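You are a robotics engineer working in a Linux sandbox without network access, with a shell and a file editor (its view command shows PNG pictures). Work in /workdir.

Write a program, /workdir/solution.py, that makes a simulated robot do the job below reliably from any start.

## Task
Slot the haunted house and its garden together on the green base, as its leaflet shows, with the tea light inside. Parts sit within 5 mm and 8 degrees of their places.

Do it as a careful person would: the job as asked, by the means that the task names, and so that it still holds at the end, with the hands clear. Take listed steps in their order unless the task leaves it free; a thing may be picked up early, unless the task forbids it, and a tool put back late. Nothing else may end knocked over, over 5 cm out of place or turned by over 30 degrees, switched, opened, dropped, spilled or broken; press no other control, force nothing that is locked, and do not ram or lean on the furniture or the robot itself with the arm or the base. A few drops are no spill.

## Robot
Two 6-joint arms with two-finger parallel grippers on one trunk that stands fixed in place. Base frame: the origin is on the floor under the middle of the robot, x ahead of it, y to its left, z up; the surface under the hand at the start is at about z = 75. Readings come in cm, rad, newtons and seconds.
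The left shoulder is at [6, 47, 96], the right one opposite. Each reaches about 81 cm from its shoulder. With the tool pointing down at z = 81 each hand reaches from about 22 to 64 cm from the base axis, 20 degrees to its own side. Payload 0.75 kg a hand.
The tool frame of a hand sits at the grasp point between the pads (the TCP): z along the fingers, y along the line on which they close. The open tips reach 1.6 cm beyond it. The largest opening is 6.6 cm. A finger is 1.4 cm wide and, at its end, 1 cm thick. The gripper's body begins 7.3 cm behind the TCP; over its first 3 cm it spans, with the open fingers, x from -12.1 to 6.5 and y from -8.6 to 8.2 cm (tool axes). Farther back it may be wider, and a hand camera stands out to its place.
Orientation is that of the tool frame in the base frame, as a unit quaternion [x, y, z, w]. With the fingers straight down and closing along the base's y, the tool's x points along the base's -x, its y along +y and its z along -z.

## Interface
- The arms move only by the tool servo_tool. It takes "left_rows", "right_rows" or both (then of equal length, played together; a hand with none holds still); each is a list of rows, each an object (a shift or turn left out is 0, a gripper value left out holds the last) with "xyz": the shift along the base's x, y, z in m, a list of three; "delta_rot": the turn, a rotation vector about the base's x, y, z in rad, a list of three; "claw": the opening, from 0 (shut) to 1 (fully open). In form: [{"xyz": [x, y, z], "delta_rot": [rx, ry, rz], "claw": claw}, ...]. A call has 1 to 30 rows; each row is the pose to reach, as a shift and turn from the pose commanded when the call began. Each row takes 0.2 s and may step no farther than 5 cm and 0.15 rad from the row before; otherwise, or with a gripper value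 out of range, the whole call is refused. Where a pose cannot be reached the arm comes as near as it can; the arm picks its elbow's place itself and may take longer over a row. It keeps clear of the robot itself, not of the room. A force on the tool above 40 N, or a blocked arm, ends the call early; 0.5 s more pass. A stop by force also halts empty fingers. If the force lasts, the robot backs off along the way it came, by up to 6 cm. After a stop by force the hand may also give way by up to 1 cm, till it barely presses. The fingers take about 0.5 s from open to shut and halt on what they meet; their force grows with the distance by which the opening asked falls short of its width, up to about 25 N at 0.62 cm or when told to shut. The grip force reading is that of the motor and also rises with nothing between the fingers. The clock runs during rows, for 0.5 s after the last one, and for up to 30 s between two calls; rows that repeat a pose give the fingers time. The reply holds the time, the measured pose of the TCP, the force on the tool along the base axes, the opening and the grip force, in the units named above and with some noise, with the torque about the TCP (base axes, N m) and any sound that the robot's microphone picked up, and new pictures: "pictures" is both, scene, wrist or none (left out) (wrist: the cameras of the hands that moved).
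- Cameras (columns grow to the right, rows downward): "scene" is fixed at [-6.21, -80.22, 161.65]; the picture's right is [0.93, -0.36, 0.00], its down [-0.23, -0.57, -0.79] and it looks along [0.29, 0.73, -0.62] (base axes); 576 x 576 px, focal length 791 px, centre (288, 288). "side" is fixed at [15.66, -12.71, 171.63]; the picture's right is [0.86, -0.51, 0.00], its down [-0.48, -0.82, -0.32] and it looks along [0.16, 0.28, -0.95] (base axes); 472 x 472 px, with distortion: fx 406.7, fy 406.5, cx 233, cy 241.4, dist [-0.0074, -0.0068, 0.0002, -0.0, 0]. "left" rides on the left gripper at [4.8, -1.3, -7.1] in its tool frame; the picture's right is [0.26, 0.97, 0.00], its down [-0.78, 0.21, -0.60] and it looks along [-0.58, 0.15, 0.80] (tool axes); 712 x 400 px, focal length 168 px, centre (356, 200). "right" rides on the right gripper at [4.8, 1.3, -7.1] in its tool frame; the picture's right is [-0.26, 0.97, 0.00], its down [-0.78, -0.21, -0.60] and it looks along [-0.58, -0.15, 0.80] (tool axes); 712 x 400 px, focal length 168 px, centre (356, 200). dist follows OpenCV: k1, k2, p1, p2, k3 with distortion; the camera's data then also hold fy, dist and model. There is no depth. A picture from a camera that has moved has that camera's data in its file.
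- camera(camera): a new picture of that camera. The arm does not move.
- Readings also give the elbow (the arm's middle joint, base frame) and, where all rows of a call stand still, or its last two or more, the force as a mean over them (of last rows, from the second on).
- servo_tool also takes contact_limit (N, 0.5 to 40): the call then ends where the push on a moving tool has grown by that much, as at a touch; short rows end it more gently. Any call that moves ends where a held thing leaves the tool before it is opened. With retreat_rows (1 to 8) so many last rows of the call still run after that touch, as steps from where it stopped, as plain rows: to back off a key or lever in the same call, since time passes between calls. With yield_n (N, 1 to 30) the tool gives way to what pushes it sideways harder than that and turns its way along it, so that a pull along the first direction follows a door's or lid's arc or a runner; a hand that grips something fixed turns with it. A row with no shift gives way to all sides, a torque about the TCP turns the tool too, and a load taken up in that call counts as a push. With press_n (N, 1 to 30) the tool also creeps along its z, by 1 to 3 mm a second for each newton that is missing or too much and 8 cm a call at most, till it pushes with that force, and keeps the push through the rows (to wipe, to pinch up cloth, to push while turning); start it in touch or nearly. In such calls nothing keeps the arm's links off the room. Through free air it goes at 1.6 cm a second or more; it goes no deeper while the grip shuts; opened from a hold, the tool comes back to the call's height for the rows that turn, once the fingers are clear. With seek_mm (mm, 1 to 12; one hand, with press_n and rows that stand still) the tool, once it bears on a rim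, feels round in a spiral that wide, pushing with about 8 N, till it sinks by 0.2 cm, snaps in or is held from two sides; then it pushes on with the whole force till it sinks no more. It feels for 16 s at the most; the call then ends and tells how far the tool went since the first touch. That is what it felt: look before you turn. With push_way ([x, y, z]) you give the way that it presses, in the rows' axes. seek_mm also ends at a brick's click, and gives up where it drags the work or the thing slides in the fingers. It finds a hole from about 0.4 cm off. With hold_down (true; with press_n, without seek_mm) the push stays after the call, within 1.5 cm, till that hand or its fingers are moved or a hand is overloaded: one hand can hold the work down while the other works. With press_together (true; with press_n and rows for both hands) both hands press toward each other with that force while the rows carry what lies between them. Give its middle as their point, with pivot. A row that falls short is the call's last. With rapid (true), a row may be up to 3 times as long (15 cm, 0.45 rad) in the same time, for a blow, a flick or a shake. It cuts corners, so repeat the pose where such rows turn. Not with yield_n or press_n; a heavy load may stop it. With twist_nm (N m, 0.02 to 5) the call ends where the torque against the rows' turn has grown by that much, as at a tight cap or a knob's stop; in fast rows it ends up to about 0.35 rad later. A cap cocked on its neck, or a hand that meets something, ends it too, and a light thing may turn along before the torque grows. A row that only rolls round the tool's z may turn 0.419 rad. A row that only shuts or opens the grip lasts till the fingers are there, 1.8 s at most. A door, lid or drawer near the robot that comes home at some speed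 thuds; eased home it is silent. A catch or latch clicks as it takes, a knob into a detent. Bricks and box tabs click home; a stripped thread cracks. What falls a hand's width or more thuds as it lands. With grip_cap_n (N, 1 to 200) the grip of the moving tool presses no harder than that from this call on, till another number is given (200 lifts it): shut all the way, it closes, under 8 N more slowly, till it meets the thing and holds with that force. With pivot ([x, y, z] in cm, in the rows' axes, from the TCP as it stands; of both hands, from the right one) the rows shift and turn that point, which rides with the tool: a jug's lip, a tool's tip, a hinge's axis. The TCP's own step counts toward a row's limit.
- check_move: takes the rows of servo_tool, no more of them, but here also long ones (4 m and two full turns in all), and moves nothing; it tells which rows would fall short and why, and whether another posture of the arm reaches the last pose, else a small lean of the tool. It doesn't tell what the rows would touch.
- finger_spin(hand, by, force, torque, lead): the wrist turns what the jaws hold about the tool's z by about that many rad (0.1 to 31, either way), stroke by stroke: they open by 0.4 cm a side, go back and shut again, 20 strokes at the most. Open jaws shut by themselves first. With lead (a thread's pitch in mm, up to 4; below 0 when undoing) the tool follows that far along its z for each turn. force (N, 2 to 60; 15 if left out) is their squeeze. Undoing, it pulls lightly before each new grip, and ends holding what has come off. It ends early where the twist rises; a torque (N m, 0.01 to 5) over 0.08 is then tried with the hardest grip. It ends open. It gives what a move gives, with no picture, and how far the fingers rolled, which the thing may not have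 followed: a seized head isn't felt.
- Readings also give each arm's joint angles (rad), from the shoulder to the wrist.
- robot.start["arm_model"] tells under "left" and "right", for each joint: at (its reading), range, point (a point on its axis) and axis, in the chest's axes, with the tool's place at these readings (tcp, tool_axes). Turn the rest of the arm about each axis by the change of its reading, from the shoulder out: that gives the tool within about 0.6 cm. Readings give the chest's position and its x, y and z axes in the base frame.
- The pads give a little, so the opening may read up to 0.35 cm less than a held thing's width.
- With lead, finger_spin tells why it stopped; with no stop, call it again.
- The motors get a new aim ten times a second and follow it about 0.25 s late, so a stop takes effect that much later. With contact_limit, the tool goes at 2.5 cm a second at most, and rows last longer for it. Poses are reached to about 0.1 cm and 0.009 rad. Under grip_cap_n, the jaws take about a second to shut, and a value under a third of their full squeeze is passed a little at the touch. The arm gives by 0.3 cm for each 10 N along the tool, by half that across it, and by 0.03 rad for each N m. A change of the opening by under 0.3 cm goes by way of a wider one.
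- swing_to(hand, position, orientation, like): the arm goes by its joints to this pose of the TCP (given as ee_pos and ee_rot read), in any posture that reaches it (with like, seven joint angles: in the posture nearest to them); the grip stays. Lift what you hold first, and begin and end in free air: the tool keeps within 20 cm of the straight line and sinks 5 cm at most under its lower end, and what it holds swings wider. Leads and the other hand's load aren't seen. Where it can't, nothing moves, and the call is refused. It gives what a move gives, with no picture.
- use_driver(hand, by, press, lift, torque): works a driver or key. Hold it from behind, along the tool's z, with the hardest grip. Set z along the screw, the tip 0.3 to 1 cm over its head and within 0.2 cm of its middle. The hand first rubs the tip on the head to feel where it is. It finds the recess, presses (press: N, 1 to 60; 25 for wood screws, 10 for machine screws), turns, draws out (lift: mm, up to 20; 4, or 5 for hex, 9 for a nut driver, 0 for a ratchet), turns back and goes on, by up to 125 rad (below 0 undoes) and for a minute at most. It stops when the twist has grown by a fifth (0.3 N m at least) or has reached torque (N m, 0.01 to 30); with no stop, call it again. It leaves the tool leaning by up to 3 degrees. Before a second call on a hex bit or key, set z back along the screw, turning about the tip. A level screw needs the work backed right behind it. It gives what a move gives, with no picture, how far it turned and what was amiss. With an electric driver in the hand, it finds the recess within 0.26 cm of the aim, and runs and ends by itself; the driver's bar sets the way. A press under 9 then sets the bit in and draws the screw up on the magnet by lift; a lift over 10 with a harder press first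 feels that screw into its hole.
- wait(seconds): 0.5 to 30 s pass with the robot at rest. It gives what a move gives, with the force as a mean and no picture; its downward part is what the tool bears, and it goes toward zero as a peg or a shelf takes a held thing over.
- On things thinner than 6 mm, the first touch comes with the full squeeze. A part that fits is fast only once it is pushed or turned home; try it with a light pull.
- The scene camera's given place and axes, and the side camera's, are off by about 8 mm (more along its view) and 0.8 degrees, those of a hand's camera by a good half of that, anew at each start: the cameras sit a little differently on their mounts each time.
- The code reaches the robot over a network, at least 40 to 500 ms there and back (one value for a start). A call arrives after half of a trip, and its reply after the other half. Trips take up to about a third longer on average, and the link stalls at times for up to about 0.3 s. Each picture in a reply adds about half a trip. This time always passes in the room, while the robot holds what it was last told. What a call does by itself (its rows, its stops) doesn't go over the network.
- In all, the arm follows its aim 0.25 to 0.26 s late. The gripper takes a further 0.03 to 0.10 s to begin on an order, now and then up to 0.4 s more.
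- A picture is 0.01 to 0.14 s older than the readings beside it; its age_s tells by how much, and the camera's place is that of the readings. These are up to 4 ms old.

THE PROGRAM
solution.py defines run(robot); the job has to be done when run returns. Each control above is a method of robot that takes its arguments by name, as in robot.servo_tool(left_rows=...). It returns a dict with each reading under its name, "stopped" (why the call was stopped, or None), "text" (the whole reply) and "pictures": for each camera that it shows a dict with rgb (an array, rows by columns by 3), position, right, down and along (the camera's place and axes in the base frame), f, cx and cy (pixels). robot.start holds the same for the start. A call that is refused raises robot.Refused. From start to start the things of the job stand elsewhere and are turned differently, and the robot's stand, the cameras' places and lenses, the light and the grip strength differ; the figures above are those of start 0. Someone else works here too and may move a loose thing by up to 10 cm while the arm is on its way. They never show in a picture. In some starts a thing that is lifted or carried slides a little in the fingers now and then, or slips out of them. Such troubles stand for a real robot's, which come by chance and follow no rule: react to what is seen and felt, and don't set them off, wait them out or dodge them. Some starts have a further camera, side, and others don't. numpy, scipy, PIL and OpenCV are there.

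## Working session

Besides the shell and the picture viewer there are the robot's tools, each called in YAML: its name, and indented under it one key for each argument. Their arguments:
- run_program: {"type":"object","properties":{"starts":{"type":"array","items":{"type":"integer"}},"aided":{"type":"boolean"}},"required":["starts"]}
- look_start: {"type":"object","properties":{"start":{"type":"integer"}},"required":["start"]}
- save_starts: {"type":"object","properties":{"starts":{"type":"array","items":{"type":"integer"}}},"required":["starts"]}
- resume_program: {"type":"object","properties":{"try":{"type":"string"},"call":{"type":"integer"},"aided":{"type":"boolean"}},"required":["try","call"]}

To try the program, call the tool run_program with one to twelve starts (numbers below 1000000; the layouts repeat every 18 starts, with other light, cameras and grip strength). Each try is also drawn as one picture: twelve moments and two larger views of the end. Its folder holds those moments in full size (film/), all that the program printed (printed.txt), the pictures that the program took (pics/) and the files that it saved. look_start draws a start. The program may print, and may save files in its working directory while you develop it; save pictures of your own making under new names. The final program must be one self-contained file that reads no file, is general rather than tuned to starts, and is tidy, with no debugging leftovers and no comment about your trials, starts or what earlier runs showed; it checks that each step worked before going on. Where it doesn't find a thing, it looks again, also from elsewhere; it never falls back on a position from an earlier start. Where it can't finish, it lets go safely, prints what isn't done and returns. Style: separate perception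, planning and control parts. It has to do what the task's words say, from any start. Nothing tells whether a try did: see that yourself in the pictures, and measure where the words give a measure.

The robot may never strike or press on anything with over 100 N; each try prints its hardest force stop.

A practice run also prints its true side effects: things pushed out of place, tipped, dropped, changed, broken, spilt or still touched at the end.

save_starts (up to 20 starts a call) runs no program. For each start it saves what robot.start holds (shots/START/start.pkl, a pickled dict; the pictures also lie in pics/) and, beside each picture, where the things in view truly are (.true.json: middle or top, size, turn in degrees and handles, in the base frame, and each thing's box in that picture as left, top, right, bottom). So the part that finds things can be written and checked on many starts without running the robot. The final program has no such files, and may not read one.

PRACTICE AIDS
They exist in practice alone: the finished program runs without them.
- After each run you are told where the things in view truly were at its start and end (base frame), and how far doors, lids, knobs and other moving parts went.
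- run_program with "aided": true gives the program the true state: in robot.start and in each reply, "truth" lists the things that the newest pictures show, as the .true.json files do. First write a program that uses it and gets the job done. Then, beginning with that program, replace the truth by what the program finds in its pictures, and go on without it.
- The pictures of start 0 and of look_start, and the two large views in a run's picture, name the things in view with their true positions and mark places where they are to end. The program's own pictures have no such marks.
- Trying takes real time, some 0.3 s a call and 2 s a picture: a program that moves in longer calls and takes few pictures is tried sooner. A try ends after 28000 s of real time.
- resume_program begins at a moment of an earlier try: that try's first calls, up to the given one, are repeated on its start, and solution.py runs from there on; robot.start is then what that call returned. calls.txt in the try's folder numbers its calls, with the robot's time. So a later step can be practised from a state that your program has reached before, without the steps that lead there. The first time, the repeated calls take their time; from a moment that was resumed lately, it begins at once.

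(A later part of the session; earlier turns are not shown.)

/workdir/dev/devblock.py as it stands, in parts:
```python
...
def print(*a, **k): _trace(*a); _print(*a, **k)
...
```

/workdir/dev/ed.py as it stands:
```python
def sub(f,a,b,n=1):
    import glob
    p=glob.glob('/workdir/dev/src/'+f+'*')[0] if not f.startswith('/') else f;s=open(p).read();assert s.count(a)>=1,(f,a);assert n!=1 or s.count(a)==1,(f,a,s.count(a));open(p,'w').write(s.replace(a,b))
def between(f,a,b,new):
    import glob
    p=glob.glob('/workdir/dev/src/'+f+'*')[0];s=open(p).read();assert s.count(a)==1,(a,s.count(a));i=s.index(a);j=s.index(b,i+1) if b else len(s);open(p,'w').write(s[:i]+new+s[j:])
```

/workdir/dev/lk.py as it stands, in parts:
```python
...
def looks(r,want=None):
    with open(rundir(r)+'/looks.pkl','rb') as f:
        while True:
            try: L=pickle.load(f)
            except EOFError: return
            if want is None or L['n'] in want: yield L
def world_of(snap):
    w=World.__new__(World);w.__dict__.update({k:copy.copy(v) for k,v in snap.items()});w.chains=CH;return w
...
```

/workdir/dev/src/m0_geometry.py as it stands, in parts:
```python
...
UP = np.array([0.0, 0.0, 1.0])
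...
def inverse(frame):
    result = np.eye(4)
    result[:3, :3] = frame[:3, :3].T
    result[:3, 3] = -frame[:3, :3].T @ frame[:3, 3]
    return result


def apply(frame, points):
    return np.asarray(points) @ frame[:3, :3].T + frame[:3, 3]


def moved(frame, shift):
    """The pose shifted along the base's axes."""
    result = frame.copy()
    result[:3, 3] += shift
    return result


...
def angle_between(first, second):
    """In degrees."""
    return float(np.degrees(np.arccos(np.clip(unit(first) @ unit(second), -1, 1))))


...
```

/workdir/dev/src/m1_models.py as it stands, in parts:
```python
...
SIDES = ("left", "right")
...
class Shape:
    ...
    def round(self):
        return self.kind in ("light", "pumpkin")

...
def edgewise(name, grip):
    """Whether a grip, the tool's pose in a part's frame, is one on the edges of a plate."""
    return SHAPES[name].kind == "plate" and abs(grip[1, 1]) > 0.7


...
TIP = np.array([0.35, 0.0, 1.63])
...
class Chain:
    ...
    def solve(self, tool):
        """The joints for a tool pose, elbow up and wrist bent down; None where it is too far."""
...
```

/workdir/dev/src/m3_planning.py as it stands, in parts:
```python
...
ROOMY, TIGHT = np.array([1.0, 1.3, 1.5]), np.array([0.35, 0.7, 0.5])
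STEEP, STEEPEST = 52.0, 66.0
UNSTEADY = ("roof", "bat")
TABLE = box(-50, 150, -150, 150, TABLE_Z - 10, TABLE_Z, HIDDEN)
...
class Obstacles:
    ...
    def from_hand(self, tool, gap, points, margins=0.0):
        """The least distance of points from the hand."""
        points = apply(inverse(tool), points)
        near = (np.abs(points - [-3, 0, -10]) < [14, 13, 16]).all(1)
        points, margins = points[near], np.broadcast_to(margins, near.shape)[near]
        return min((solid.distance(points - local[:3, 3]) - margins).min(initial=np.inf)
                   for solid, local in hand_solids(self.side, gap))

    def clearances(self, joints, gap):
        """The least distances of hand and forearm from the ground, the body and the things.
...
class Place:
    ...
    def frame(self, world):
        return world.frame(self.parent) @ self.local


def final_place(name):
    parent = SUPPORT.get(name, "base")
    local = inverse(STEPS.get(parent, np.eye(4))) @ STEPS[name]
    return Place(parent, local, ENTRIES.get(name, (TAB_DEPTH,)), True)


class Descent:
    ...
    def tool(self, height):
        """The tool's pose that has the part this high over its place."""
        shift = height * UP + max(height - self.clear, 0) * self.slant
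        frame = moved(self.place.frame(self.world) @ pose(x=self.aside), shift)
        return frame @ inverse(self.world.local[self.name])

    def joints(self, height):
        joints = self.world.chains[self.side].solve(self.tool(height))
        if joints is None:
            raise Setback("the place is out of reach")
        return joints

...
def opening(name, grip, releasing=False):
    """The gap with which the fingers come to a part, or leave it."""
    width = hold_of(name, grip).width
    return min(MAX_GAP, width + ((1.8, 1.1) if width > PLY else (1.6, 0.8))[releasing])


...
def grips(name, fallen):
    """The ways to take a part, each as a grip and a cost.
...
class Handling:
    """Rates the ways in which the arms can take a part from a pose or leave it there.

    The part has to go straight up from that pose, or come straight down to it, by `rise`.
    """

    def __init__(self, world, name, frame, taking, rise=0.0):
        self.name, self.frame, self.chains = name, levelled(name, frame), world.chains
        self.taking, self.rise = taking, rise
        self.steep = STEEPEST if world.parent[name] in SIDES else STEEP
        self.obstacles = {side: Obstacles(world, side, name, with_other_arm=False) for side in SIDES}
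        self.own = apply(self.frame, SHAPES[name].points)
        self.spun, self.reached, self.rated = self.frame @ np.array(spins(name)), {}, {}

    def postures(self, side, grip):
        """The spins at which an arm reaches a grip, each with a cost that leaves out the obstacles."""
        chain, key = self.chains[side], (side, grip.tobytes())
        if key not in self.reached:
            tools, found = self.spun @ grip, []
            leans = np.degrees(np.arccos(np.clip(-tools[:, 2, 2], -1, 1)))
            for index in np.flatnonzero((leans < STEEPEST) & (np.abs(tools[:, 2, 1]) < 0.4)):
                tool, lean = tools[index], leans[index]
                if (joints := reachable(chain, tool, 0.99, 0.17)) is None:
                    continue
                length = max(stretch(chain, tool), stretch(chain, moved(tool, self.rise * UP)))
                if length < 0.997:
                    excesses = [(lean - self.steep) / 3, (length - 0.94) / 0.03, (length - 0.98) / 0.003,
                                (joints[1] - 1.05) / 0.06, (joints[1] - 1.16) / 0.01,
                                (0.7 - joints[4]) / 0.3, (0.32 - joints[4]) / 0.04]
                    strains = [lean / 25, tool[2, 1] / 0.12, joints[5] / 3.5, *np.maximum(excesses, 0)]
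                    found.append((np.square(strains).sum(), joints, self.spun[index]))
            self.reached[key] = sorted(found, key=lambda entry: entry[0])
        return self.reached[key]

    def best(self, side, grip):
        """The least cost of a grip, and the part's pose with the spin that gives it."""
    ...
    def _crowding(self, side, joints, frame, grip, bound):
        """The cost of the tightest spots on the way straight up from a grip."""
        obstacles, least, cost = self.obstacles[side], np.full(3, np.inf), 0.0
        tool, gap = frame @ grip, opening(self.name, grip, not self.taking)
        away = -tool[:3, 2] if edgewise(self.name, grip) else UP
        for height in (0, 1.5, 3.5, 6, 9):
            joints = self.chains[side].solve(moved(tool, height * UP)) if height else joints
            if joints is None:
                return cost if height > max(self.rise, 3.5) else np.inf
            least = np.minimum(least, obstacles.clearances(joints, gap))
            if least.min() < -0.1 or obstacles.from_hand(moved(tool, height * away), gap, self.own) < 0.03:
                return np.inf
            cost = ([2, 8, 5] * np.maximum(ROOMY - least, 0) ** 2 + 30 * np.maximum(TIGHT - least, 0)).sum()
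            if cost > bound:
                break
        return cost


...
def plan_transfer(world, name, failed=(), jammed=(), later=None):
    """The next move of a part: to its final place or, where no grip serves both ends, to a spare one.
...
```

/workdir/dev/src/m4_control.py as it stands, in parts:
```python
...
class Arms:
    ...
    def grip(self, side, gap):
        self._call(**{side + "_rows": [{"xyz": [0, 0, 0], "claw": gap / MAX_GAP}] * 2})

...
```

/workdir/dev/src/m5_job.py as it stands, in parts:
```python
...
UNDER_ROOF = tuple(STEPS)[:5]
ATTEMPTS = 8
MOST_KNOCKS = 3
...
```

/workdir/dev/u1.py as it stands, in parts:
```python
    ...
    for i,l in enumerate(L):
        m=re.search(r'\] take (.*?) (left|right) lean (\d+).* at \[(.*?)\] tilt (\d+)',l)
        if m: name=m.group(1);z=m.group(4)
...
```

```bash
cd /workdir && awk '/===== gate/,/===== first fence/' runs/039_start96/trace.txt | cut -c1-200 | head -70; grep -n "take first pumpkin" -A32 runs/039_start95/trace.txt | cut -c1-200 | head -90
```

```text
[546 1146s] ===== gate 
[546 1146s] take gate right lean 27 pinch [0.  0.  3.3] at [34.94 -5.01 76.47] tilt 0 -> base True
[550 1165s]    look r: base (297, 0.88) F (44, 0.85)  in base [  6.65 -21.45  -0.01] [-0.02  0.13  0.23] 
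[551 1168s]     settle 1 calls -> 0.5 [ 0.15 -0.13 -0.02] [-0.1  -0.19 -0.42]
[552 1169s]     line True asked [-0.12  0.13 -1.82] got [-0.28  0.05 -1.88] force [1.3, 0.0, 1.5] gap 1.92
[553 1170s]     settle 1 calls -> 0.8 [ 0.02  0.09 -0.06] [ 0.35 -0.1   0.49]
[554 1171s]   grip -> 0.38 gap 0.43 force 0.0
[556 1173s]   grip -> 0.00 gap 0.16 force 30.0
[558 1175s]     line True asked [0.  0.  1.6] got [-0.09 -0.06  1.44] force [-0.2, -0.2, -3.0] gap 0.16
[560 1177s]    look r: base (312, 0.88) F (35, 0.86)  in base [  6.65 -21.6    4.52] [-1.07  0.19  1.2 ] tip [0.02 0.1  3.27] lean 28 True 
gate: no way was found to put it down
[561 1179s]    look r: base (305, 0.87) F (36, 0.85)  in base [  6.67 -21.56   4.54] [-1.15  0.21  1.13] tip [0.02 0.1  3.27] lean 28 True 
gate: no way was found to put it down
[562 1180s]    look r: base (314, 0.88) F (37, 0.86)  in base [  6.69 -21.54   4.57] [-0.96  0.21  1.07] tip [0.02 0.1  3.29] lean 28 True 
gate: no way was found to put it down
[563 1182s]    look r: base (302, 0.88) F (36, 0.84)  in base [  6.72 -21.51   4.61] [-0.67  0.15  1.01] tip [0.03 0.1  3.31] lean 28 True 
[563 1182s] put gate right base True [-7.4  0.   0. ]
[566 1191s]    look l: base (224, 0.82) F (95, 0.57) | r: base (200, 0.87) F (33, 0.83)  in base [-7.66 -2.38  5.25] [-1.27 -0.26  0.04] tip [0.02 0.12 3.19] lean 28 True 
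[567 1194s]     settle 1 calls -> 0.2 [-0.01 -0.01 -0.03] [-0.44  0.71  0.22]
[569 1196s]     settle 2 calls -> 0.7 [-0.04 -0.04  0.12] [-0.74 -0.18  0.08]
[570 1197s]    look r: base (193, 0.87) F (37, 0.82)  in base [-7.37  0.16  1.33] [0.92 0.07 0.02] tip [0.02 0.12 3.22] lean 28 True 
[570 1197s]     settle 0 calls -> 0.8 [-0.   -0.02  0.18] [-0.49 -0.18 -0.02]
[571 1199s]     dip True asked 0.43 got [ 0.01  0.08 -0.2 ] force [-1.3, -8.0, -0.1]
[572 1200s]     settle 1 calls -> 0.8 [ 0.1  -0.08  0.13] [-0.35 -0.27 -0.52]
[572 1200s]   enter -> gate e 1.0 aside 0 h 1.01 off [ 0.12 -0.03] F 0.9
[573 1201s]   lower gate floor None force 8.0: 0.93(9)
[574 1202s]    look l: base (214, 0.82) F (58, 0.68) | r: base (190, 0.84) F (37, 0.81)  in base [-7.54  0.28  0.93] [0.73 0.31 0.56] tip [0.02 0.17 3.25] lean 29 True [('l', 'leaflet', (41, 0.0))]
[574 1202s]   sits -> False h 0.93 [0.97 0.97] [-0.14  0.28  0.93]
[577 1206s]    look l: base (220, 0.82) F (68, 0.63) | r: base (187, 0.87) F (37, 0.8)  in base [-7.6   0.18  1.6 ] [1.15 0.53 0.29] tip [0.01 0.19 3.16] lean 28 True [('l', 'leaflet', (37, 0.0))]
[579 1209s]     settle 2 calls -> 1.0 [ 0.04  0.05 -0.22] [-0.31 -0.19 -0.29]
[580 1210s]     dip True asked 0.82 got [-0.03 -0.1  -0.52] force [-0.7, -4.9, 1.3]
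[581 1211s]     dip True asked 0.30 got [ 0.04  0.01 -0.29] force [-2.2, -7.4, 1.3]
[581 1211s]     settle 0 calls -> 0.1 [-0.01  0.   -0.  ] [-0.21 -0.16 -0.2 ]
[581 1211s]   enter -> gate e 1.0 aside 0 h 0.91 off [0.   0.05] F 1.3
[586 1216s]   lower gate floor None force 9.0: 0.42(2) 0.02(4) 0.02(8) 0.07(9) 0.08(13)
[587 1216s]    look l: base (216, 0.83) F (35, 0.7) | r: base (186, 0.85) F (34, 0.8)  in base [-7.36  0.07 -0.04] [ 0.14 -0.03  0.78] tip [0.02 0.19 3.21] lean 29 True [('l', 'leaflet', (38, 0.0))]
[587 1216s]   sits -> True h -0.04 [0.09 0.79] [ 0.04  0.07 -0.04]
[589 1220s]   grip -> 1.10 gap 1.08 force 0.0
[591 1224s]    look l: base (219, 0.83) F (48, 0.7) | r: base (201, 0.87) F (31, 0.81)  in base [-7.37  0.06 -0.02] [ 0.   -0.35  0.5 ] [('l', 'leaflet', (41, 0.0))]
[591 1224s] ===== first fence 
314:[401 847s] take first pumpkin right lean 42 pinch [ 0.15 -0.29  1.48] at [63.45 -8.01 76.48] tilt 103 -> garden rack False
315-[404 870s]    look r: base (0, 0.0) F (65, 0.89)  in base [ 20.08 -20.01   0.22] [ -2.92 103.28   2.57] 
316-[406 873s]     settle 2 calls -> 0.3 [-0.14 -0.03  0.02] [0.32 1.16 0.25]
317-[407 875s]     line True asked [ 0.14  0.03 -2.26] got [ 0.02 -0.07 -2.31] force [-8.9, -5.1, 1.8] gap 4.58
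318-[408 875s]    look r: base (0, 0.0) F (77, 0.83)  in base [ 19.95 -20.12   0.09] [ -4.49 102.96   1.68] 
319-[408 875s]     settle 0 calls -> 0.3 [-0.02 -0.   -0.01] [-0.16  0.01 -0.52]
320-[409 877s]   grip -> 0.00 gap 2.65 force 33.6
321-[411 879s]     line True asked [0.  0.  1.6] got [-0.03 -0.1   1.17] force [4.8, 4.2, -3.5] gap 2.65
322-[413 881s]    look r: base (0, 0.0) F (77, 0.76)  in base [ 19.99 -20.16   3.97] [ -5.11 103.71   0.51] tip [0.37 0.15 1.44] lean 139 True 
323-[413 881s] put first pumpkin right garden rack False [-7.3   5.44  1.76]
324-[413 881s] park left
325-[418 898s]    look l: base (358, 0.81) F (2, 0.0) | r: base (0, 0.0) F (77, 0.56)  in base [ -3.21 -19.31   8.81] [ 69.68  94.22 -69.81] tip [0.36 0.12 1.4 ] lean 139 True [('l', 'leaflet', (74, 0
326-[418 898s]     line False asked [ 1.91  2.05 -0.04] got [0. 0. 0.] force [4.9, 7.2, -0.1] gap 2.65
327-[418 898s]     line False asked [ 1.91  2.05 -0.04] got [0. 0. 0.] force [4.9, 7.2, -0.1] gap 2.65
328-[418 898s]     settle 0 calls -> 4.2 [-0.04  2.04 -1.99] [-0.19  4.15  0.75]
329-[421 905s]     settle 3 calls -> 0.4 [ 0.02 -0.06 -0.16] [-0.27  0.43 -1.22]
330-[422 906s]    look r: base (0, 0.0) F (75, 0.59)  in base [ -0.03 -20.64   2.15] [ 74.12  95.63 -66.54] tip [0.37 0.14 1.46] lean 139 True 
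331-[422 906s]     settle 0 calls -> 0.2 [-0.03 -0.03 -0.07] [-0.1   0.49 -0.98]
332-[423 908s]     dip True asked 0.57 got [-0.1   0.04 -0.39] force [-3.4, -4.7, 1.1]
333-[423 908s]   enter -> first pumpkin e 0.0 aside 0 h 0.07 off [-0.04 -0.02] F 1.1
334-[424 909s]   lower first pumpkin floor None force 8.0: 0.02(8)
335-[425 911s]    look l: base (359, 0.81) F (4, 0.9) | r: base (0, 0.0) F (80, 0.57)  in base [ -0.06 -20.63   1.76] [ 73.45  95.79 -66.28] tip [0.37 0.14 1.46] lean 140 True [('l', 'leaflet', (72, 0
336-[425 911s]   sits -> True h 0.08 [0.23 0.82] [-0.06  0.13 -0.16]
337-[427 915s]   grip -> 3.86 gap 3.86 force 0.1
338-[429 917s]    look l: base (341, 0.81) F (9, 0.72) | r: base (0, 0.0) F (59, 0.83)  in base [ -0.21 -20.55   1.65] [ 72.31  90.83 -66.18] [('l', 'leaflet', (73, 0.17))]
339-[429 917s] search ('first pumpkin', array([43.1 , -9.35, 77.83]))
340-[431 921s]    look r: base (17, 0.9) 
341-[433 926s]    look r: base (88, 0.65) 
342-[433 926s]    find first pumpkin 2 True garden rack [43.11 -8.51 78.11] [ 70.94  91.65 -67.15] tilt 106 3.1s
343:[433 926s] take first pumpkin right lean 34 pinch [ 0.   -0.48  0.95] at [43.11 -8.51 78.11] tilt 106 -> base False
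344-[435 946s]    look r: base (317, 0.79) F (48, 0.87)  in base [ -0.11 -20.61   1.67] [ 70.53  91.07 -66.92] 
345-[436 948s]     settle 1 calls -> 0.7 [-0.03  0.16  0.03] [-0.17 -0.23 -0.04]
346-[437 950s]     line True asked [ 0.16  0.   -2.41] got [-0.02 -0.13 -2.57] force [-3.8, -2.3, 2.2] gap 4.52
347-[441 953s]     settle 4 calls -> 0.6 [ 0.03  0.08 -0.05] [-0.33 -0.25 -0.08]
348-[442 954s]   grip -> 0.00 gap 2.67 force 33.5
349-[444 957s]     line True asked [0.  0.  1.6] got [-0.05 -0.06  1.54] force [2.2, 0.8, -3.1] gap 2.67
350-[446 958s]    look r: base (307, 0.84) F (75, 0.8)  in base [  0.08 -20.65   4.15] [ 67.86  88.8  -70.54] tip [0.59 0.13 0.92] lean 67 True 
351-[446 958s] put first pumpkin right base False [ -5.47 -11.71   0.66]
352-[450 973s]    look l: base (353, 0.82) F (30, 0.58) | r: base (471, 0.83) F (77, 0.71)  in base [ -5.18 -11.78   3.49] [-43.06  34.8   70.85] tip [0.53 0.13 0.91] lean 68 True [('l', 'leaflet', (7
353-[450 973s]     settle 0 calls -> 0.6 [0.02 0.3  0.05] [ 0.31 -3.61 -1.6 ]
354-[451 977s]     settle 1 calls -> 0.3 [ 0.04  0.04 -0.04] [-0.14  0.14  0.21]
355-[452 978s]    look r: base (457, 0.8) F (73, 0.66)  in base [ -5.44 -11.65   1.14] [-40.25  30.29  69.58] tip [0.54 0.14 0.9 ] lean 67 True 
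356-[452 978s]     settle 0 calls -> 0.4 [ 0.05 -0.06  0.05] [-0.29  0.44  0.82]
357-[453 980s]     dip True asked 0.58 got [-0.19 -0.09 -0.42] force [-0.4, -0.1, 3.3]
358-[453 980s]   enter -> first pumpkin e 0.0 aside 0 h 0.06 off [ 0.04 -0.16] F 3.3
359-[455 982s]   lower first pumpkin floor None force 8.0: 0.07(6) 0.08(7)
360-[456 982s]    look l: base (337, 0.82) F (28, 0.59) | r: base (513, 0.8) F (84, 0.64)  in base [ -5.57 -11.58   0.65] [-39.11  29.05  69.86] tip [0.48 0.13 0.88] lean 66 True [('l', 'leaflet', (68
361-[456 982s]   sits -> True h -0.01 [0.15 2.47] [0.07 0.12 0.09]
362-[458 987s]   grip -> 3.86 gap 3.84 force 0.1
363-[460 990s]    look l: base (346, 0.82) F (30, 0.0) | r: base (447, 0.82) F (59, 0.0)  in base [ -5.47 -11.71   0.66] [-40.78  31.33  70.36] [('l', 'leaflet', (47, 0.24))]
364-[460 990s]    find first pumpkin 2 True None [34.69 -2.78 76.46] [ 33.48  98.51 -26.06] tilt 103 9.1s
365-[460 990s] search ('first pumpkin', array([35.47, -3.37, 76.24]))
366-[462 1003s]    look r: base (381, 0.82) 
367-[464 1008s]    look r: base (755, 0.85) 
368-[464 1008s]    find first pumpkin 2 True None [34.74 -2.77 76.43] [ 34.11  98.2  -26.21] tilt 103 9.2s
369:[464 1008s] take first pumpkin right lean 30 pinch [-0.06  0.48  0.96] at [34.74 -2.77 76.43] tilt 103 -> base False
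370-[467 1046s]    look r: base (436, 0.85) F (71, 0.81)  in base [ -8.5  -15.07   0.23] [ 33.7  100.56 -23.81] 
371-[468 1048s]     settle 1 calls -> 0.3 [ 0.08 -0.06 -0.02] [0.1  0.09 0.12]
372-[469 1050s]     line True asked [ 0.09 -0.04 -2.44] got [ 0.11  0.02 -2.03] force [-4.1, -4.3, 6.8] gap 4.56
373-[470 1051s]    look r: base (348, 0.77) F (64, 0.76)  in base [ -8.51 -15.08   0.17] [ 31.64 100.82 -25.56] 
374-[473 1054s]     settle 3 calls -> inf [0.26 0.12 0.32] [-0.4   0.34  0.38]
375-first pumpkin: the fingers did not get round it
376-[474 1056s] search ('first pumpkin', array([35.57, -3.5 , 76.33]))
377-[476 1058s]    look r: base (476, 0.76) 
378-[478 1064s]    look r: base (298, 0.89) 
379-[478 1064s]    find first pumpkin 2 True None [34.71 -2.85 76.48] [ 30.38  98.85 -26.84] tilt 102 6.2s
380:[478 1064s] take first pumpkin right lean 12 pinch [ 0.  -0.5  1.1] at [34.71 -2.85 76.48] tilt 102 -> base False
381-[481 1100s]    look r: base (177, 0.87) F (58, 0.83)  in base [ -8.7  -15.19   0.02] [ 30.75  98.06 -25.4 ] 
382-[482 1102s]     settle 1 calls -> 0.7 [ 0.01  0.17 -0.01] [-0.17  0.28  0.22]
383-[483 1104s]     line True asked [ 0.13  0.09 -2.49] got [-0.07 -0.08 -2.65] force [-1.5, -0.3, 1.8] gap 4.6
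384-[484 1104s]    look r: base (126, 0.86) F (77, 0.84)  in base [ -8.72 -15.11   0.17] [ 30.84 100.5  -26.56] 
385-[486 1107s]     settle 2 calls -> 0.6 [ 0.08  0.07 -0.04] [-0.13 -1.28  0.03]
386-[487 1108s]   grip -> 0.00 gap 2.63 force 32.9
387-[489 1110s]     line True asked [0.  0.  1.6] got [0.08 0.05 1.46] force [-1.2, -0.4, -2.6] gap 2.63
388-[491 1112s]    look r: base (190, 0.87) F (73, 0.66)  in base [ -8.74 -15.13   4.69] [ 30.23 101.2  -25.71] tip [ 0.61 -0.    1.14] lean 91 True 
389-[491 1112s] put first pumpkin right base False [ -6.21 -10.97   0.66]
390-[494 1132s]    look l: base (316, 0.68) F (22, 0.62) | r: base (554, 0.8) F (74, 0.58)  in base [ -6.41 -10.85   3.53] [ -7.36  48.88 -11.81] tip [0.58 0.   1.12] lean 91 True 
391-[494 1132s]     settle 0 calls -> 0.4 [ 0.17 -0.07  0.15] [ 1.99 -0.86 -1.52]
392-[495 1137s]     settle 1 calls -> 0.7 [-0.02  0.11 -0.2 ] [0.03 0.13 0.2 ]
393-[496 1138s]    look r: base (632, 0.8) F (73, 0.44)  in base [ -6.07 -10.91   1.27] [ -5.12  47.43 -13.33] tip [ 0.64 -0.02  1.15] lean 91 True 
394-[496 1138s]     settle 0 calls -> 0.6 [-0.01  0.09 -0.13] [-0.4   0.16 -0.68]
395-[497 1141s]     dip True asked 0.70 got [-0.03 -0.12 -0.46] force [-0.8, -1.6, 1.8]
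396-[497 1141s]   enter -> first pumpkin e 0.0 aside 0 h 0.14 off [-0.09  0.04] F 1.8
397-[499 1143s]   lower first pumpkin floor None force 8.0: 0.00(7) 0.08(6)
398-[500 1144s]    look l: base (312, 0.69) F (17, 0.65) | r: base (635, 0.77) F (73, 0.34)  in base [ -6.01 -11.03   0.73] [ -6.15  48.56 -12.76] tip [0.62 0.   1.1 ] lean 92 True 
399-[500 1144s]   sits -> True h 0.07 [0.23 0.89] [ 0.1  -0.04  0.2 ]
400-[502 1149s]   grip -> 3.86 gap 3.87 force 0.0
401-[504 1152s]    look l: base (337, 0.64) F (32, 0.73) | r: base (568, 0.79) F (62, 0.63)  in base [ -5.97 -10.97   0.66] [ -5.23  47.93 -13.85] 
402-[504 1152s] search ('first pumpkin', array([38.24,  1.33, 77.7 ]))
403-[504 1152s] park right
```

```bash
cd /workdir && for r in runs/039_*; do echo $(basename $r) $(grep -E "take (first|second) pumpkin" $r/trace.txt | sed -E 's/.*take (.).* pumpkin (.).* lean ([0-9]+).* at \[ *([-0-9.]+) +([-0-9.]+).* tilt ([0-9]+) -> (.).* (T|F).*/\1:\2\3(\4,\5)t\6>\7\8/'); done; cat > dev/s7.py <<'EOF'
import sys;sys.path.insert(0,'dev')
from lk import *
for n in (546,560,561,563):
  for L in looks('39.96',[n]):
    w=world_of(L['after']);name='gate'
    tr=plan_transfer(w,name);print(n,tr and (tr.cost,tr.side,tr.place.final,apply(tr.grip,TIP)))
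    H=Handling(w,name,final_place(name).frame(w),False,1.0)
    g=inverse(w.local[name]) if w.parent[name] in SIDES else tr.grip
    for c,j,f in H.postures('right',g):
        print(c,j,[H.obstacles['right'].clearances(w.chains['right'].solve(moved(f@g,h*UP)),opening(name,g,True)) for h in (0,1.5,3.5)])
    if w.parent[name] not in SIDES:
        S=Handling(w,name,w.frame(name),True)
        for side in SIDES:
            for g,c in grips(name,False):
                a,b=S.best(side,g)[0],H.best(side,g)[0]
                if np.isfinite(b): print(side,apply(g,TIP),f'{angle_between(g[:3,2],-UP):.0f} {a:.1f} {b:.1f}')
EOF
python3 dev/s7.py
```

```text
039_start85 f:l27(27.08,-1.62)t2>bT f:r5(32.43,-4.9)t49>gF f:l22(32.58,-4.92)t49>bT f:r3(32.49,-5.81)t51>gF f:l22(32.33,-5.17)t49>bT s:l26(26.41,-13.19)t1>bT
039_start87 f:r27(39.97,-25.64)t0>gF f:l22(32.47,-10.27)t49>bT f:l20(32.36,-9.77)t47>bT f:l23(32.54,-10.04)t48>bT f:r5(32.49,-10.27)t49>gF f:l22(32.64,-9.49)t49>bT f:l22(32.53,-9.92)t49>bT s:r9(48.54,-25.59)t0>bT
039_start88 f:l26(34.35,-10.04)t1>bT s:r26(32.41,-17.98)t1>bT
039_start89 f:l27(29.03,-12.54)t0>bT s:r27(57.14,-20.97)t0>bT
039_start90 f:l27(51.77,5.06)t0>bT s:r27(26.88,-20.78)t0>bT
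039_start91 f:r14(31.3,-24.85)t50>bF f:l21(37.05,1.11)t48>bT s:r27(54.74,-23.81)t0>bT
039_start92 f:l27(29.6,-15.81)t0>bT s:r26(56.96,-25.56)t1>bT
039_start93 f:r36(24.07,-15.4)t0>bF f:r5(27.39,6.42)t68>gF f:l23(33.39,-11.31)t50>bT s:r14(47.33,-18.38)t50>bF s:l22(27.57,6.63)t49>bT
039_start94 f:l37(55.92,0.54)t1>bT s:r26(59.74,-10.75)t1>bT
039_start95 f:r42(63.45,-8.01)t103>gF f:r34(43.11,-8.51)t106>bF f:r30(34.74,-2.77)t103>bF f:r12(34.71,-2.85)t102>bF f:l4(37.47,1.38)t49>bT f:l22(38.27,0.46)t49>bT s:r19(65.91,-24.13)t48>bF
039_start96 f:l38(19.11,-4.34)t47>bT s:r10(34.07,-20.85)t1>bT
039_start97 f:r26(30.4,-15.3)t116>gF f:r4(37.44,-10.19)t49>bT s:r27(57.01,-24.23)t0>bT
546 (np.float64(36.77632096205036), 'right', True, array([0. , 0. , 3.3]))
1.7951158069089144 [1.3  0.92 1.02 0.18 0.76 2.78] [array([3.08, 0.24, 0.38]), array([4.58, 0.8 , 1.4 ]), array([6.58, 1.55, 1.4 ])]
left [0.  0.  2.9] 36 inf 39.0
left [0.  0.  2.9] 27 inf 52.7
left [0.  0.  2.9] 27 inf 43.7
left [0.  0.  3.3] 36 inf 35.3
left [0.  0.  3.3] 27 inf 36.6
left [0.  0.  3.3] 27 inf 27.0
right [0.  0.  2.9] 36 2.7 37.8
right [0.  0.  3.3] 36 2.7 35.0
right [0.  0.  3.3] 27 1.4 36.2
right [0.  0.  3.3] 27 1.6 34.4
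560 None
1.881486059756051 [1.3  0.91 1.04 0.17 0.73 2.79] [array([ 3.04, -0.2 ,  0.52]), array([4.54, 0.64, 1.44]), array([6.54, 1.4 , 1.45])]
561 None
1.892454525386351 [1.3  0.91 1.04 0.17 0.72 2.79] [array([ 3.04, -0.2 ,  0.53]), array([4.54, 0.68, 1.44]), array([6.54, 1.44, 1.44])]
563 (np.float64(44.81774445618401), 'right', True, array([0.03, 0.1 , 3.31]))
1.8625592237329534 [1.3  0.91 1.03 0.17 0.74 2.79] [array([ 3.08, -0.02,  0.44]), array([4.58, 0.68, 1.44]), array([6.58, 1.44, 1.44])]
```

```bash
cd /workdir && for r in 85 87 93; do awk '/===== first pumpkin/,/===== second pumpkin/' runs/039_start$r/trace.txt | grep -E "take|put|: |tip" | grep -vE "lower|look l.*look" | awk '/take|put|^[a-z]/{print; n=0; next} n++<1' | sed -E 's/look.*in base/in base/' | cut -c1-150; echo; done
```

```text
[493 979s]    look r: base (331, 0.79) 
[495 984s] take first pumpkin left lean 27 pinch [ 0.   -0.23  0.65] at [27.08 -1.62 75.71] tilt 2 -> base True
[499 1027s]    in base [ -5.38 -20.65  -0.57] [ 0.77 -1.84 -5.96] 
[508 1039s] put first pumpkin left garden rack False [-7.3   3.76  0.66]
[512 1065s]    in base [ -1.14 -24.46   7.44] [-39.19 -33.29 -88.17] tip [-0.11 -0.02  0.67] lean 27 True 
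[529 1098s] take first pumpkin right lean 5 pinch [ 0.   -0.4   0.81] at [32.43 -4.9  77.24] tilt 49 -> garden rack False
[531 1134s]    in base [ -0.35 -24.11   0.74] [-51.23 -20.84 -93.73] 
[540 1146s] put first pumpkin right garden rack False [-7.3   3.76  0.66]
[544 1182s]    in base [ -0.75 -24.22   3.73] [-41.62 -29.9  -70.88] tip [-0.63  0.24  0.61] lean 55 True 
[561 1216s] take first pumpkin left lean 22 pinch [ 0.   -0.23  0.65] at [32.58 -4.92 77.23] tilt 49 -> base True
[566 1260s]    in base [ -0.22 -24.1    0.76] [-44.32 -28.63 -72.97] 
[573 1271s] put first pumpkin left garden rack False [-7.3   3.76  0.66]
[576 1288s]    in base [ -0.51 -22.49   6.75] [-39.3  -29.54 -72.75] tip [-0.44  0.15  0.45] lean 26 True 
[593 1324s] take first pumpkin right lean 3 pinch [ 0.   -0.4   0.81] at [32.49 -5.81 77.31] tilt 51 -> garden rack False
[596 1361s]    in base [ -0.36 -25.     0.82] [-51.21 -21.89 -82.08] 
[605 1373s] put first pumpkin right garden rack False [-7.3   3.76  0.66]
[609 1410s]    in base [ -0.39 -24.2    3.49] [-42.4  -22.69 -58.28] tip [-0.41  0.17  0.73] lean 53 True 
[626 1454s] take first pumpkin left lean 22 pinch [ 0.   -0.23  0.65] at [32.33 -5.17 77.14] tilt 49 -> base True
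[629 1475s]    in base [ -0.47 -24.33   0.71] [-43.76 -27.16 -59.2 ] 
[636 1484s] put first pumpkin left base True [-3.9  4.2  0. ]
[640 1499s]    in base [-5.89  3.63  6.59] [  -2.87    0.22 -151.13] tip [-0.26  0.1   0.66] lean 26 True 

[509 980s]    look r: base (171, 0.81) 
[511 985s] take first pumpkin right lean 27 pinch [0.   0.23 0.65] at [ 39.97 -25.64  76.01] tilt 0 -> garden rack False
[513 1018s]    in base [  8.45 -39.18  -0.4 ] [-0.31 -0.67  0.84] 
[521 1029s] put first pumpkin right garden rack False [-7.3   3.76  0.66]
[526 1061s]    in base [  0.92 -23.72   7.03] [ -24.65  -57.61 -124.31] tip [-0.11 -0.1   0.77] lean 28 True [('l', 'leaflet', (97, 0.21))]
[543 1092s] take first pumpkin left lean 22 pinch [ 0.   -0.23  0.65] at [ 32.47 -10.27  77.36] tilt 49 -> base True
[547 1133s]    in base [  0.96 -23.84   0.76] [ -21.3   -57.56 -125.83] 
[554 1144s] put first pumpkin left garden rack False [-7.3   3.76  0.66]
[557 1160s]    in base [  0.75 -23.63   7.83] [ -21.72  -54.94 -125.14] tip [-0.36 -0.36  0.56] lean 27 True 
[573 1193s] take first pumpkin left lean 20 pinch [ 0.   -0.23  0.65] at [32.36 -9.77 77.38] tilt 47 -> base True
[576 1232s]    in base [  0.77 -23.42   0.93] [-38.42  39.52  87.77] 
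[585 1244s] put first pumpkin left garden rack False [-7.3   3.76  0.66]
[588 1261s]    in base [  0.38 -22.26   5.68] [-37.08  36.88  84.14] tip [ 0.18 -0.02  0.64] lean 29 True 
[603 1294s] take first pumpkin left lean 23 pinch [ 0.   -0.23  0.65] at [ 32.54 -10.04  77.3 ] tilt 48 -> base True
[606 1333s]    in base [  0.94 -23.63   0.78] [-36.95  38.97  82.35] 
[618 1348s] put first pumpkin left garden rack False [-7.3   3.76  0.66]
[621 1364s]    in base [  0.83 -22.24   6.16] [-40.39  30.22  70.2 ] tip [0.37 0.08 0.6 ] lean 28 True 
[640 1402s] take first pumpkin right lean 5 pinch [ 0.   -0.4   0.81] at [ 32.49 -10.27  77.36] tilt 49 -> garden rack False
[643 1438s]    in base [  0.76 -23.93   0.95] [-27.23  45.44  59.88] 
[652 1450s] put first pumpkin right garden rack False [-7.3   3.76  0.66]
[656 1490s]    in base [  0.63 -23.49   3.7 ] [-37.22  39.05  86.02] tip [ 0.4  -0.01  0.77] lean 54 True 
[671 1521s] take first pumpkin left lean 22 pinch [ 0.   -0.23  0.65] at [32.64 -9.49 77.22] tilt 49 -> base True
[676 1565s]    in base [  1.01 -23.04   0.73] [-38.22  38.22  84.81] 
[686 1578s] put first pumpkin left garden rack False [-7.3   3.76  0.66]
[689 1593s]    in base [  0.52 -21.79   6.62] [-36.02  35.77  86.28] tip [ 0.24 -0.03  0.46] lean 26 True 
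[706 1631s] take first pumpkin left lean 22 pinch [ 0.   -0.23  0.65] at [32.53 -9.92 77.4 ] tilt 49 -> base True
[710 1672s]    in base [  0.91 -23.51   0.9 ] [-36.99  39.98  86.03] 
[720 1684s] put first pumpkin left base True [-3.9  4.2  0. ]
[724 1703s]    in base [-5.96  4.08  5.74] [-0.41  0.84  1.75] tip [ 0.35 -0.04  0.74] lean 28 True 

[547 1185s]    look r: base (169, 0.85) 
[549 1192s] take first pumpkin right lean 36 pinch [0.   0.29 0.7 ] at [ 24.07 -15.4   75.98] tilt 0 -> base False
[552 1229s]    in base [ -9.48 -31.61  -0.51] [-0.05  0.49 -7.04] 
[560 1242s] put first pumpkin right base False [ -5.47 -10.23   0.66]
[564 1278s]    in base [ -5.49 -10.2    2.89] [ 38.96 -35.77  84.04] tip [-0.25  0.01  0.75] lean 36 True [('l', 'leaflet', (107, 0.12))]
[580 1319s] take first pumpkin right lean 5 pinch [ 0.   -0.45  0.87] at [27.39  6.42 77.45] tilt 68 -> garden rack False
[583 1360s]    in base [ -5.58 -10.03   1.03] [ 52.71  54.82 -86.59] 
[591 1373s] put first pumpkin right garden rack False [-6.3  -2.24  0.66]
[595 1416s]    in base [ -0.29 -27.64   4.15] [-43.99  36.09  65.13] tip [0.79 0.2  1.09] lean 61 True [('l', 'leaflet', (114, 0.12))]
[609 1447s] take first pumpkin left lean 23 pinch [ 0.   -0.23  0.65] at [ 33.39 -11.31  77.34] tilt 50 -> base True
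[613 1490s]    in base [ -0.06 -27.83   0.76] [-42.69  32.71  72.27] 
[621 1504s] put first pumpkin left base True [-3.9  4.2  0. ]
[625 1522s]    in base [-5.03  4.08  5.75] [ -0.2    0.55 -17.35] tip [0.11 0.02 0.81] lean 25 True 
```

```bash
cd /workdir && cat > dev/s7.py <<'EOF'
import sys;sys.path.insert(0,'dev')
from lk import *
name='first pumpkin'
def detail(H,side,g):
    ch=H.chains[side];ob=H.obstacles[side]
    for c,j,f in H.postures(side,g)[:24]:
        T=f@g;gap=opening(name,g,True)
        cl=np.min([ob.clearances(ch.solve(moved(T,h*UP)),gap) for h in (0,1.5,3.5,6,9) if ch.solve(moved(T,h*UP)) is not None],0)
        own=min(ob.from_hand(moved(T,h*UP),gap,H.own) for h in (0,1.5,3.5))
        if cl.min()>-0.6: print('   ',f'{c:.1f} az {np.degrees(np.arctan2(*(inverse(H.frame)@T)[1::-1,2])):.0f}',j,cl,f'own {own:.2f}')
for r,ns in (('39.87',(541,543,554,585,618,686,720)),('39.85',(508,573,636))):
  for L in looks(r,ns):
    w=world_of(L['after'])
    tr=plan_transfer(w,name);print(r,L['n'],tr and (round(tr.cost,1),tr.side,tr.place.final,apply(tr.grip,TIP),round(angle_between(tr.grip[:3,2],-UP))))
    H=Handling(w,name,final_place(name).frame(w),False,0.8)
    g=inverse(w.local[name]) if w.parent[name] in SIDES else tr.grip
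    detail(H,tr.side,g)
EOF
python3 dev/s7.py
```

```text
39.87 541 (np.float64(20.3), 'left', True, array([ 0.  , -0.23,  0.65]), 27)
    1.5 az 15 [ 1.19  0.4   2.14 -0.77  0.7   2.08] [0.43 0.57 0.42] own 0.54
    1.6 az 30 [ 1.19  0.45  2.04 -0.65  0.84  2.2 ] [ 0.43 -0.5  -0.41] own 0.54
    1.7 az -0 [ 1.17  0.35  2.23 -0.92  0.55  1.97] [0.43 0.35 1.1 ] own 0.60
    2.4 az -15 [ 1.13  0.31  2.31 -1.08  0.4   1.86] [ 0.43 -0.19  0.75] own 0.54
    7.0 az -30 [ 1.07  0.28  2.37 -1.27  0.25  1.76] [ 0.43 -0.11  0.11] own 0.54
39.87 543 (np.float64(19.9), 'left', True, array([ 0.  , -0.23,  0.65]), 27)
    1.5 az 15 [ 1.19  0.4   2.14 -0.77  0.7   2.08] [0.43 0.58 0.43] own 0.54
    1.6 az 30 [ 1.19  0.45  2.04 -0.65  0.84  2.2 ] [ 0.43 -0.49 -0.41] own 0.54
    1.7 az -0 [ 1.17  0.35  2.23 -0.92  0.55  1.97] [0.43 0.37 1.1 ] own 0.60
    2.4 az -15 [ 1.13  0.31  2.31 -1.08  0.4   1.86] [ 0.43 -0.17  0.76] own 0.54
    7.0 az -30 [ 1.07  0.28  2.37 -1.27  0.25  1.76] [ 0.43 -0.09  0.11] own 0.54
39.87 554 (np.float64(31.8), 'left', False, array([-0.39, -0.39,  0.54]), 29)
    1.7 az 16 [ 1.2   0.41  2.14 -0.81  0.71  2.15] [0.29 0.16 0.28] own 0.53
    1.7 az 31 [ 1.19  0.46  2.04 -0.68  0.85  2.25] [ 0.29 -0.36 -0.57] own 0.54
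    1.9 az 1 [ 1.18  0.37  2.23 -0.97  0.57  2.05] [0.29 0.17 0.72] own 0.53
    2.5 az -14 [ 1.14  0.33  2.31 -1.17  0.41  1.98] [0.29 0.15 0.5 ] own 0.53
    6.1 az -29 [ 1.07  0.3   2.38 -1.42  0.26  1.94] [ 0.29 -0.19 -0.07] own 0.54
39.87 585 (np.float64(30.0), 'left', False, array([ 0.26, -0.03,  0.6 ]), 30)
    1.8 az 10 [ 1.21  0.4   2.18 -0.9   0.67  2.14] [0.35 0.02 0.64] own 0.57
    1.8 az 25 [ 1.22  0.45  2.07 -0.74  0.82  2.23] [ 0.35 -0.24  0.15] own 0.54
    2.1 az -5 [ 1.19  0.35  2.28 -1.09  0.52  2.08] [0.35 0.03 0.93] own 0.53
    3.0 az -20 [ 1.13  0.31  2.36 -1.34  0.37  2.05] [ 0.35 -0.26  0.57] own 0.54
    11.0 az -35 [ 1.05  0.28  2.42 -1.73  0.22  2.13] [ 0.35 -0.41 -0.07] own 0.57
39.87 618 (np.float64(28.8), 'left', False, array([0.38, 0.07, 0.62]), 30)
    1.8 az 12 [ 1.21  0.4   2.17 -0.88  0.69  2.18] [0.33 0.04 0.59] own 0.53
    1.9 az 27 [ 1.21  0.45  2.06 -0.73  0.84  2.28] [ 0.33 -0.45 -0.06] own 0.51
    2.1 az -3 [ 1.19  0.36  2.26 -1.06  0.54  2.11] [0.33 0.05 0.91] own 0.50
    2.9 az -18 [ 1.14  0.32  2.35 -1.3   0.39  2.07] [ 0.33 -0.15  0.55] own 0.51
    8.8 az -33 [ 1.06  0.29  2.41 -1.66  0.23  2.13] [ 0.33 -0.24 -0.02] own 0.53
39.87 686 (np.float64(27.5), 'left', False, array([ 0.36, -0.02,  0.43]), 29)
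    1.7 az 12 [ 1.2   0.41  2.16 -0.85  0.69  2.13] [0.18 0.03 0.55] own 0.52
    1.7 az 27 [ 1.2   0.46  2.06 -0.71  0.83  2.23] [ 0.18 -0.26 -0.22] own 0.52
    2.0 az -3 [ 1.18  0.36  2.25 -1.02  0.54  2.04] [0.18 0.05 0.93] own 0.53
    2.8 az -18 [ 1.13  0.32  2.34 -1.24  0.38  1.99] [ 0.18 -0.03  0.5 ] own 0.52
    9.0 az -33 [ 1.06  0.29  2.39 -1.54  0.23  1.99] [ 0.18 -0.37 -0.04] own 0.51
39.87 720 (np.float64(29.9), 'left', True, array([ 0.39, -0.04,  0.75]), 30)
    1.8 az 10 [ 1.21  0.39  2.17 -0.89  0.68  2.15] [0.48 0.17 0.7 ] own 0.57
    1.8 az 25 [ 1.21  0.45  2.07 -0.74  0.83  2.24] [ 0.48 -0.24  0.04] own 0.55
    2.1 az -5 [ 1.18  0.35  2.27 -1.07  0.53  2.07] [0.48 0.19 0.86] own 0.52
    2.9 az -20 [ 1.13  0.31  2.35 -1.31  0.38  2.03] [ 0.48 -0.18  0.53] own 0.55
    10.3 az -35 [ 1.06  0.28  2.41 -1.66  0.22  2.08] [ 0.48 -0.22 -0.14] own 0.58
39.85 508 (np.float64(21.4), 'left', False, array([-0.22, -0.04,  0.6 ]), 29)
    1.8 az 19 [ 1.14  0.33  2.29 -0.86  0.68  2.14] [0.26 0.35 0.61] own 0.51
    1.9 az 34 [ 1.13  0.38  2.2  -0.7   0.81  2.23] [ 0.26  0.   -0.33] own 0.47
    2.1 az 4 [ 1.12  0.29  2.39 -1.05  0.55  2.08] [0.26 0.28 1.12] own 0.49
    2.7 az -11 [ 1.08  0.25  2.47 -1.31  0.41  2.06] [ 0.26 -0.17  0.81] own 0.48
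    5.3 az -26 [ 1.    0.22  2.54 -1.68  0.27  2.13] [ 0.26 -0.58  0.21] own 0.52
39.85 573 (np.float64(25.4), 'left', False, array([-0.52,  0.17,  0.44]), 29)
    1.7 az 26 [ 1.13  0.36  2.25 -0.8   0.73  2.29] [ 0.19  0.14 -0.26] own 0.53
    1.8 az 11 [ 1.12  0.31  2.35 -0.97  0.6   2.22] [0.19 0.12 0.5 ] own 0.55
    2.3 az -4 [ 1.09  0.27  2.43 -1.2   0.47  2.18] [0.19 0.14 0.76] own 0.54
    3.2 az -19 [ 1.03  0.24  2.5  -1.52  0.33  2.2 ] [0.19 0.04 0.41] own 0.53
    12.8 az -34 [ 0.94  0.22  2.55 -2.03  0.2   2.39] [ 0.19 -0.39 -0.19] own 0.57
39.85 636 (np.float64(6.9), 'left', True, array([-0.32,  0.13,  0.63]), 26)
    1.5 az 22 [ 1.11  0.33  2.27 -0.77  0.68  2.16] [ 0.39  0.69 -0.  ] own 0.54
    1.7 az 7 [ 1.1   0.29  2.36 -0.93  0.55  2.06] [0.39 0.8  0.8 ] own 0.52
    2.3 az -8 [ 1.06  0.25  2.44 -1.13  0.41  1.98] [0.39 0.42 0.8 ] own 0.56
    5.0 az -23 [ 1.    0.22  2.5  -1.38  0.27  1.94] [0.39 0.11 0.36] own 0.54
```

```bash
cd /workdir && python3 - <<'EOF'
import sys;sys.path.insert(0,'dev')
from ed import *
sub('m3','''    The part has to go straight up from that pose, or come straight down to it, by `rise`.
''','''    The part has to go straight up from that pose, or come straight down to it, by `rise`. The grip that
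    a hand already has on it is measured, so it needs no room for the error of a grasp.
''')
sub('m3','''        self.steep = STEEPEST if world.parent[name] in SIDES else STEEP
''','''        self.held, self.measured = world.parent[name] in SIDES, inverse(world.local[name])
''')
sub('m3','''                    excesses = [(lean - self.steep) / 3, (length - 0.94) / 0.03, (length - 0.98) / 0.003,
                                (joints[1] - 1.05) / 0.06, (joints[1] - 1.16) / 0.01,
                                (0.7 - joints[4]) / 0.3, (0.32 - joints[4]) / 0.04]''',
'''                    excesses = [(lean - (STEEPEST if self.held else STEEP)) / 3,
                                (length - 0.94) / 0.03, (length - 0.98) / 0.003,
                                (joints[1] - 1.05) / 0.06, (joints[1] - 1.16) / 0.01,
                                (0.7 - joints[4]) / 0.3, (0.32 - joints[4]) / 0.04]''')
sub('m3','''        away = -tool[:3, 2] if edgewise(self.name, grip) else UP
''','''        away = -tool[:3, 2] if edgewise(self.name, grip) else UP
        spared = GRASP_ERROR * (self.held and np.allclose(grip, self.measured))
''')
sub('m3','''obstacles.clearances(joints, gap))
            if least.min()''','''obstacles.clearances(joints, gap) + spared)
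            if least.min()''')
sub('m3','''STEEP, STEEPEST = 52.0, 66.0
''','''GRASP_ERROR = np.array([0.1, 0.4, 0.15])
STEEP, STEEPEST = 52.0, 66.0
''')
sub('m5','ATTEMPTS = 8','ATTEMPTS = 12')
EOF
python3 dev/s7.py | grep -v "^ "; for r in runs/039_*; do echo $(basename $r) $(grep -oE "\] take [a-z ]+ (left|right)" $r/trace.txt | sed -E 's/\] take //; s/ (left|right)//' | sort | uniq -c | awk '$1>1' | tr -s ' ' | tr '\n' ',') "| miss:" $(awk '/=====/{p=$4" "$5} /sits -> False/{c[p]++} END{for(k in c) printf "%s %d,",k,c[k]}' $r/trace.txt) "| end" $(tail -1 $r/calls.txt | cut -c1-30); done
```

```text
39.87 541 (np.float64(20.3), 'left', True, array([ 0.  , -0.23,  0.65]), 27)
39.87 543 (np.float64(19.9), 'left', True, array([ 0.  , -0.23,  0.65]), 27)
39.87 554 (np.float64(12.7), 'left', True, array([-0.39, -0.39,  0.54]), 29)
39.87 585 (np.float64(17.6), 'left', True, array([ 0.26, -0.03,  0.6 ]), 30)
39.87 618 (np.float64(16.8), 'left', True, array([0.38, 0.07, 0.62]), 30)
39.87 686 (np.float64(19.4), 'left', True, array([ 0.36, -0.02,  0.43]), 29)
39.87 720 (np.float64(11.0), 'left', True, array([ 0.39, -0.04,  0.75]), 30)
39.85 508 (np.float64(6.8), 'left', True, array([-0.22, -0.04,  0.6 ]), 29)
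39.85 573 (np.float64(16.1), 'left', True, array([-0.52,  0.17,  0.44]), 29)
39.85 636 (np.float64(3.8), 'left', True, array([-0.32,  0.13,  0.63]), 26)
039_start85 5 first pumpkin, 2 tall tree, | miss: first fence 1, | end 815 1886.5 s servo_tool
039_start87 7 first pumpkin, 2 tall tree, | miss: second pumpkin 1, | end 911 2076.9 s servo_tool
039_start88 2 forked tree, 3 gravestone, 2 tall tree, | miss: first pumpkin 1,forked tree 1, | end 900 1703.0 s servo_tool
039_start89 2 tall tree, | miss: moon 2,gate 1,gravestone 3,rear wall 1, | end 785 1470.6 s servo_tool
039_start90 2 tall tree, | miss: | end 726 1452.4 s servo_tool
039_start91 2 first pumpkin, 2 forked tree, 2 gate, 2 gravestone, 8 moon, 2 tall tree, | miss: first pumpkin 1, | end 1027 2364.8 s servo_tool
039_start92 2 forked tree, 2 tall tree, | miss: first fence 1, | end 782 1638.7 s servo_tool
039_start93 3 first pumpkin, 2 second pumpkin, 2 tall tree, | miss: | end 831 2056.4 s servo_tool
039_start94 2 tall tree, | miss: ghost 1,tea light 1, | end 736 1481.7 s servo_tool
039_start95 6 first pumpkin, 2 forked tree, 2 tall tree, | miss: ghost 3,tall tree 1,first pumpkin 4,forked tree 1, | end 750 1661.4 s servo_tool
039_start96 | miss: gate 1,first fence 1, | end 684 1425.7 s servo_tool
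039_start97 2 first pumpkin, 2 tall tree, | miss: second pumpkin 1, | end 778 1537.5 s servo_tool
```

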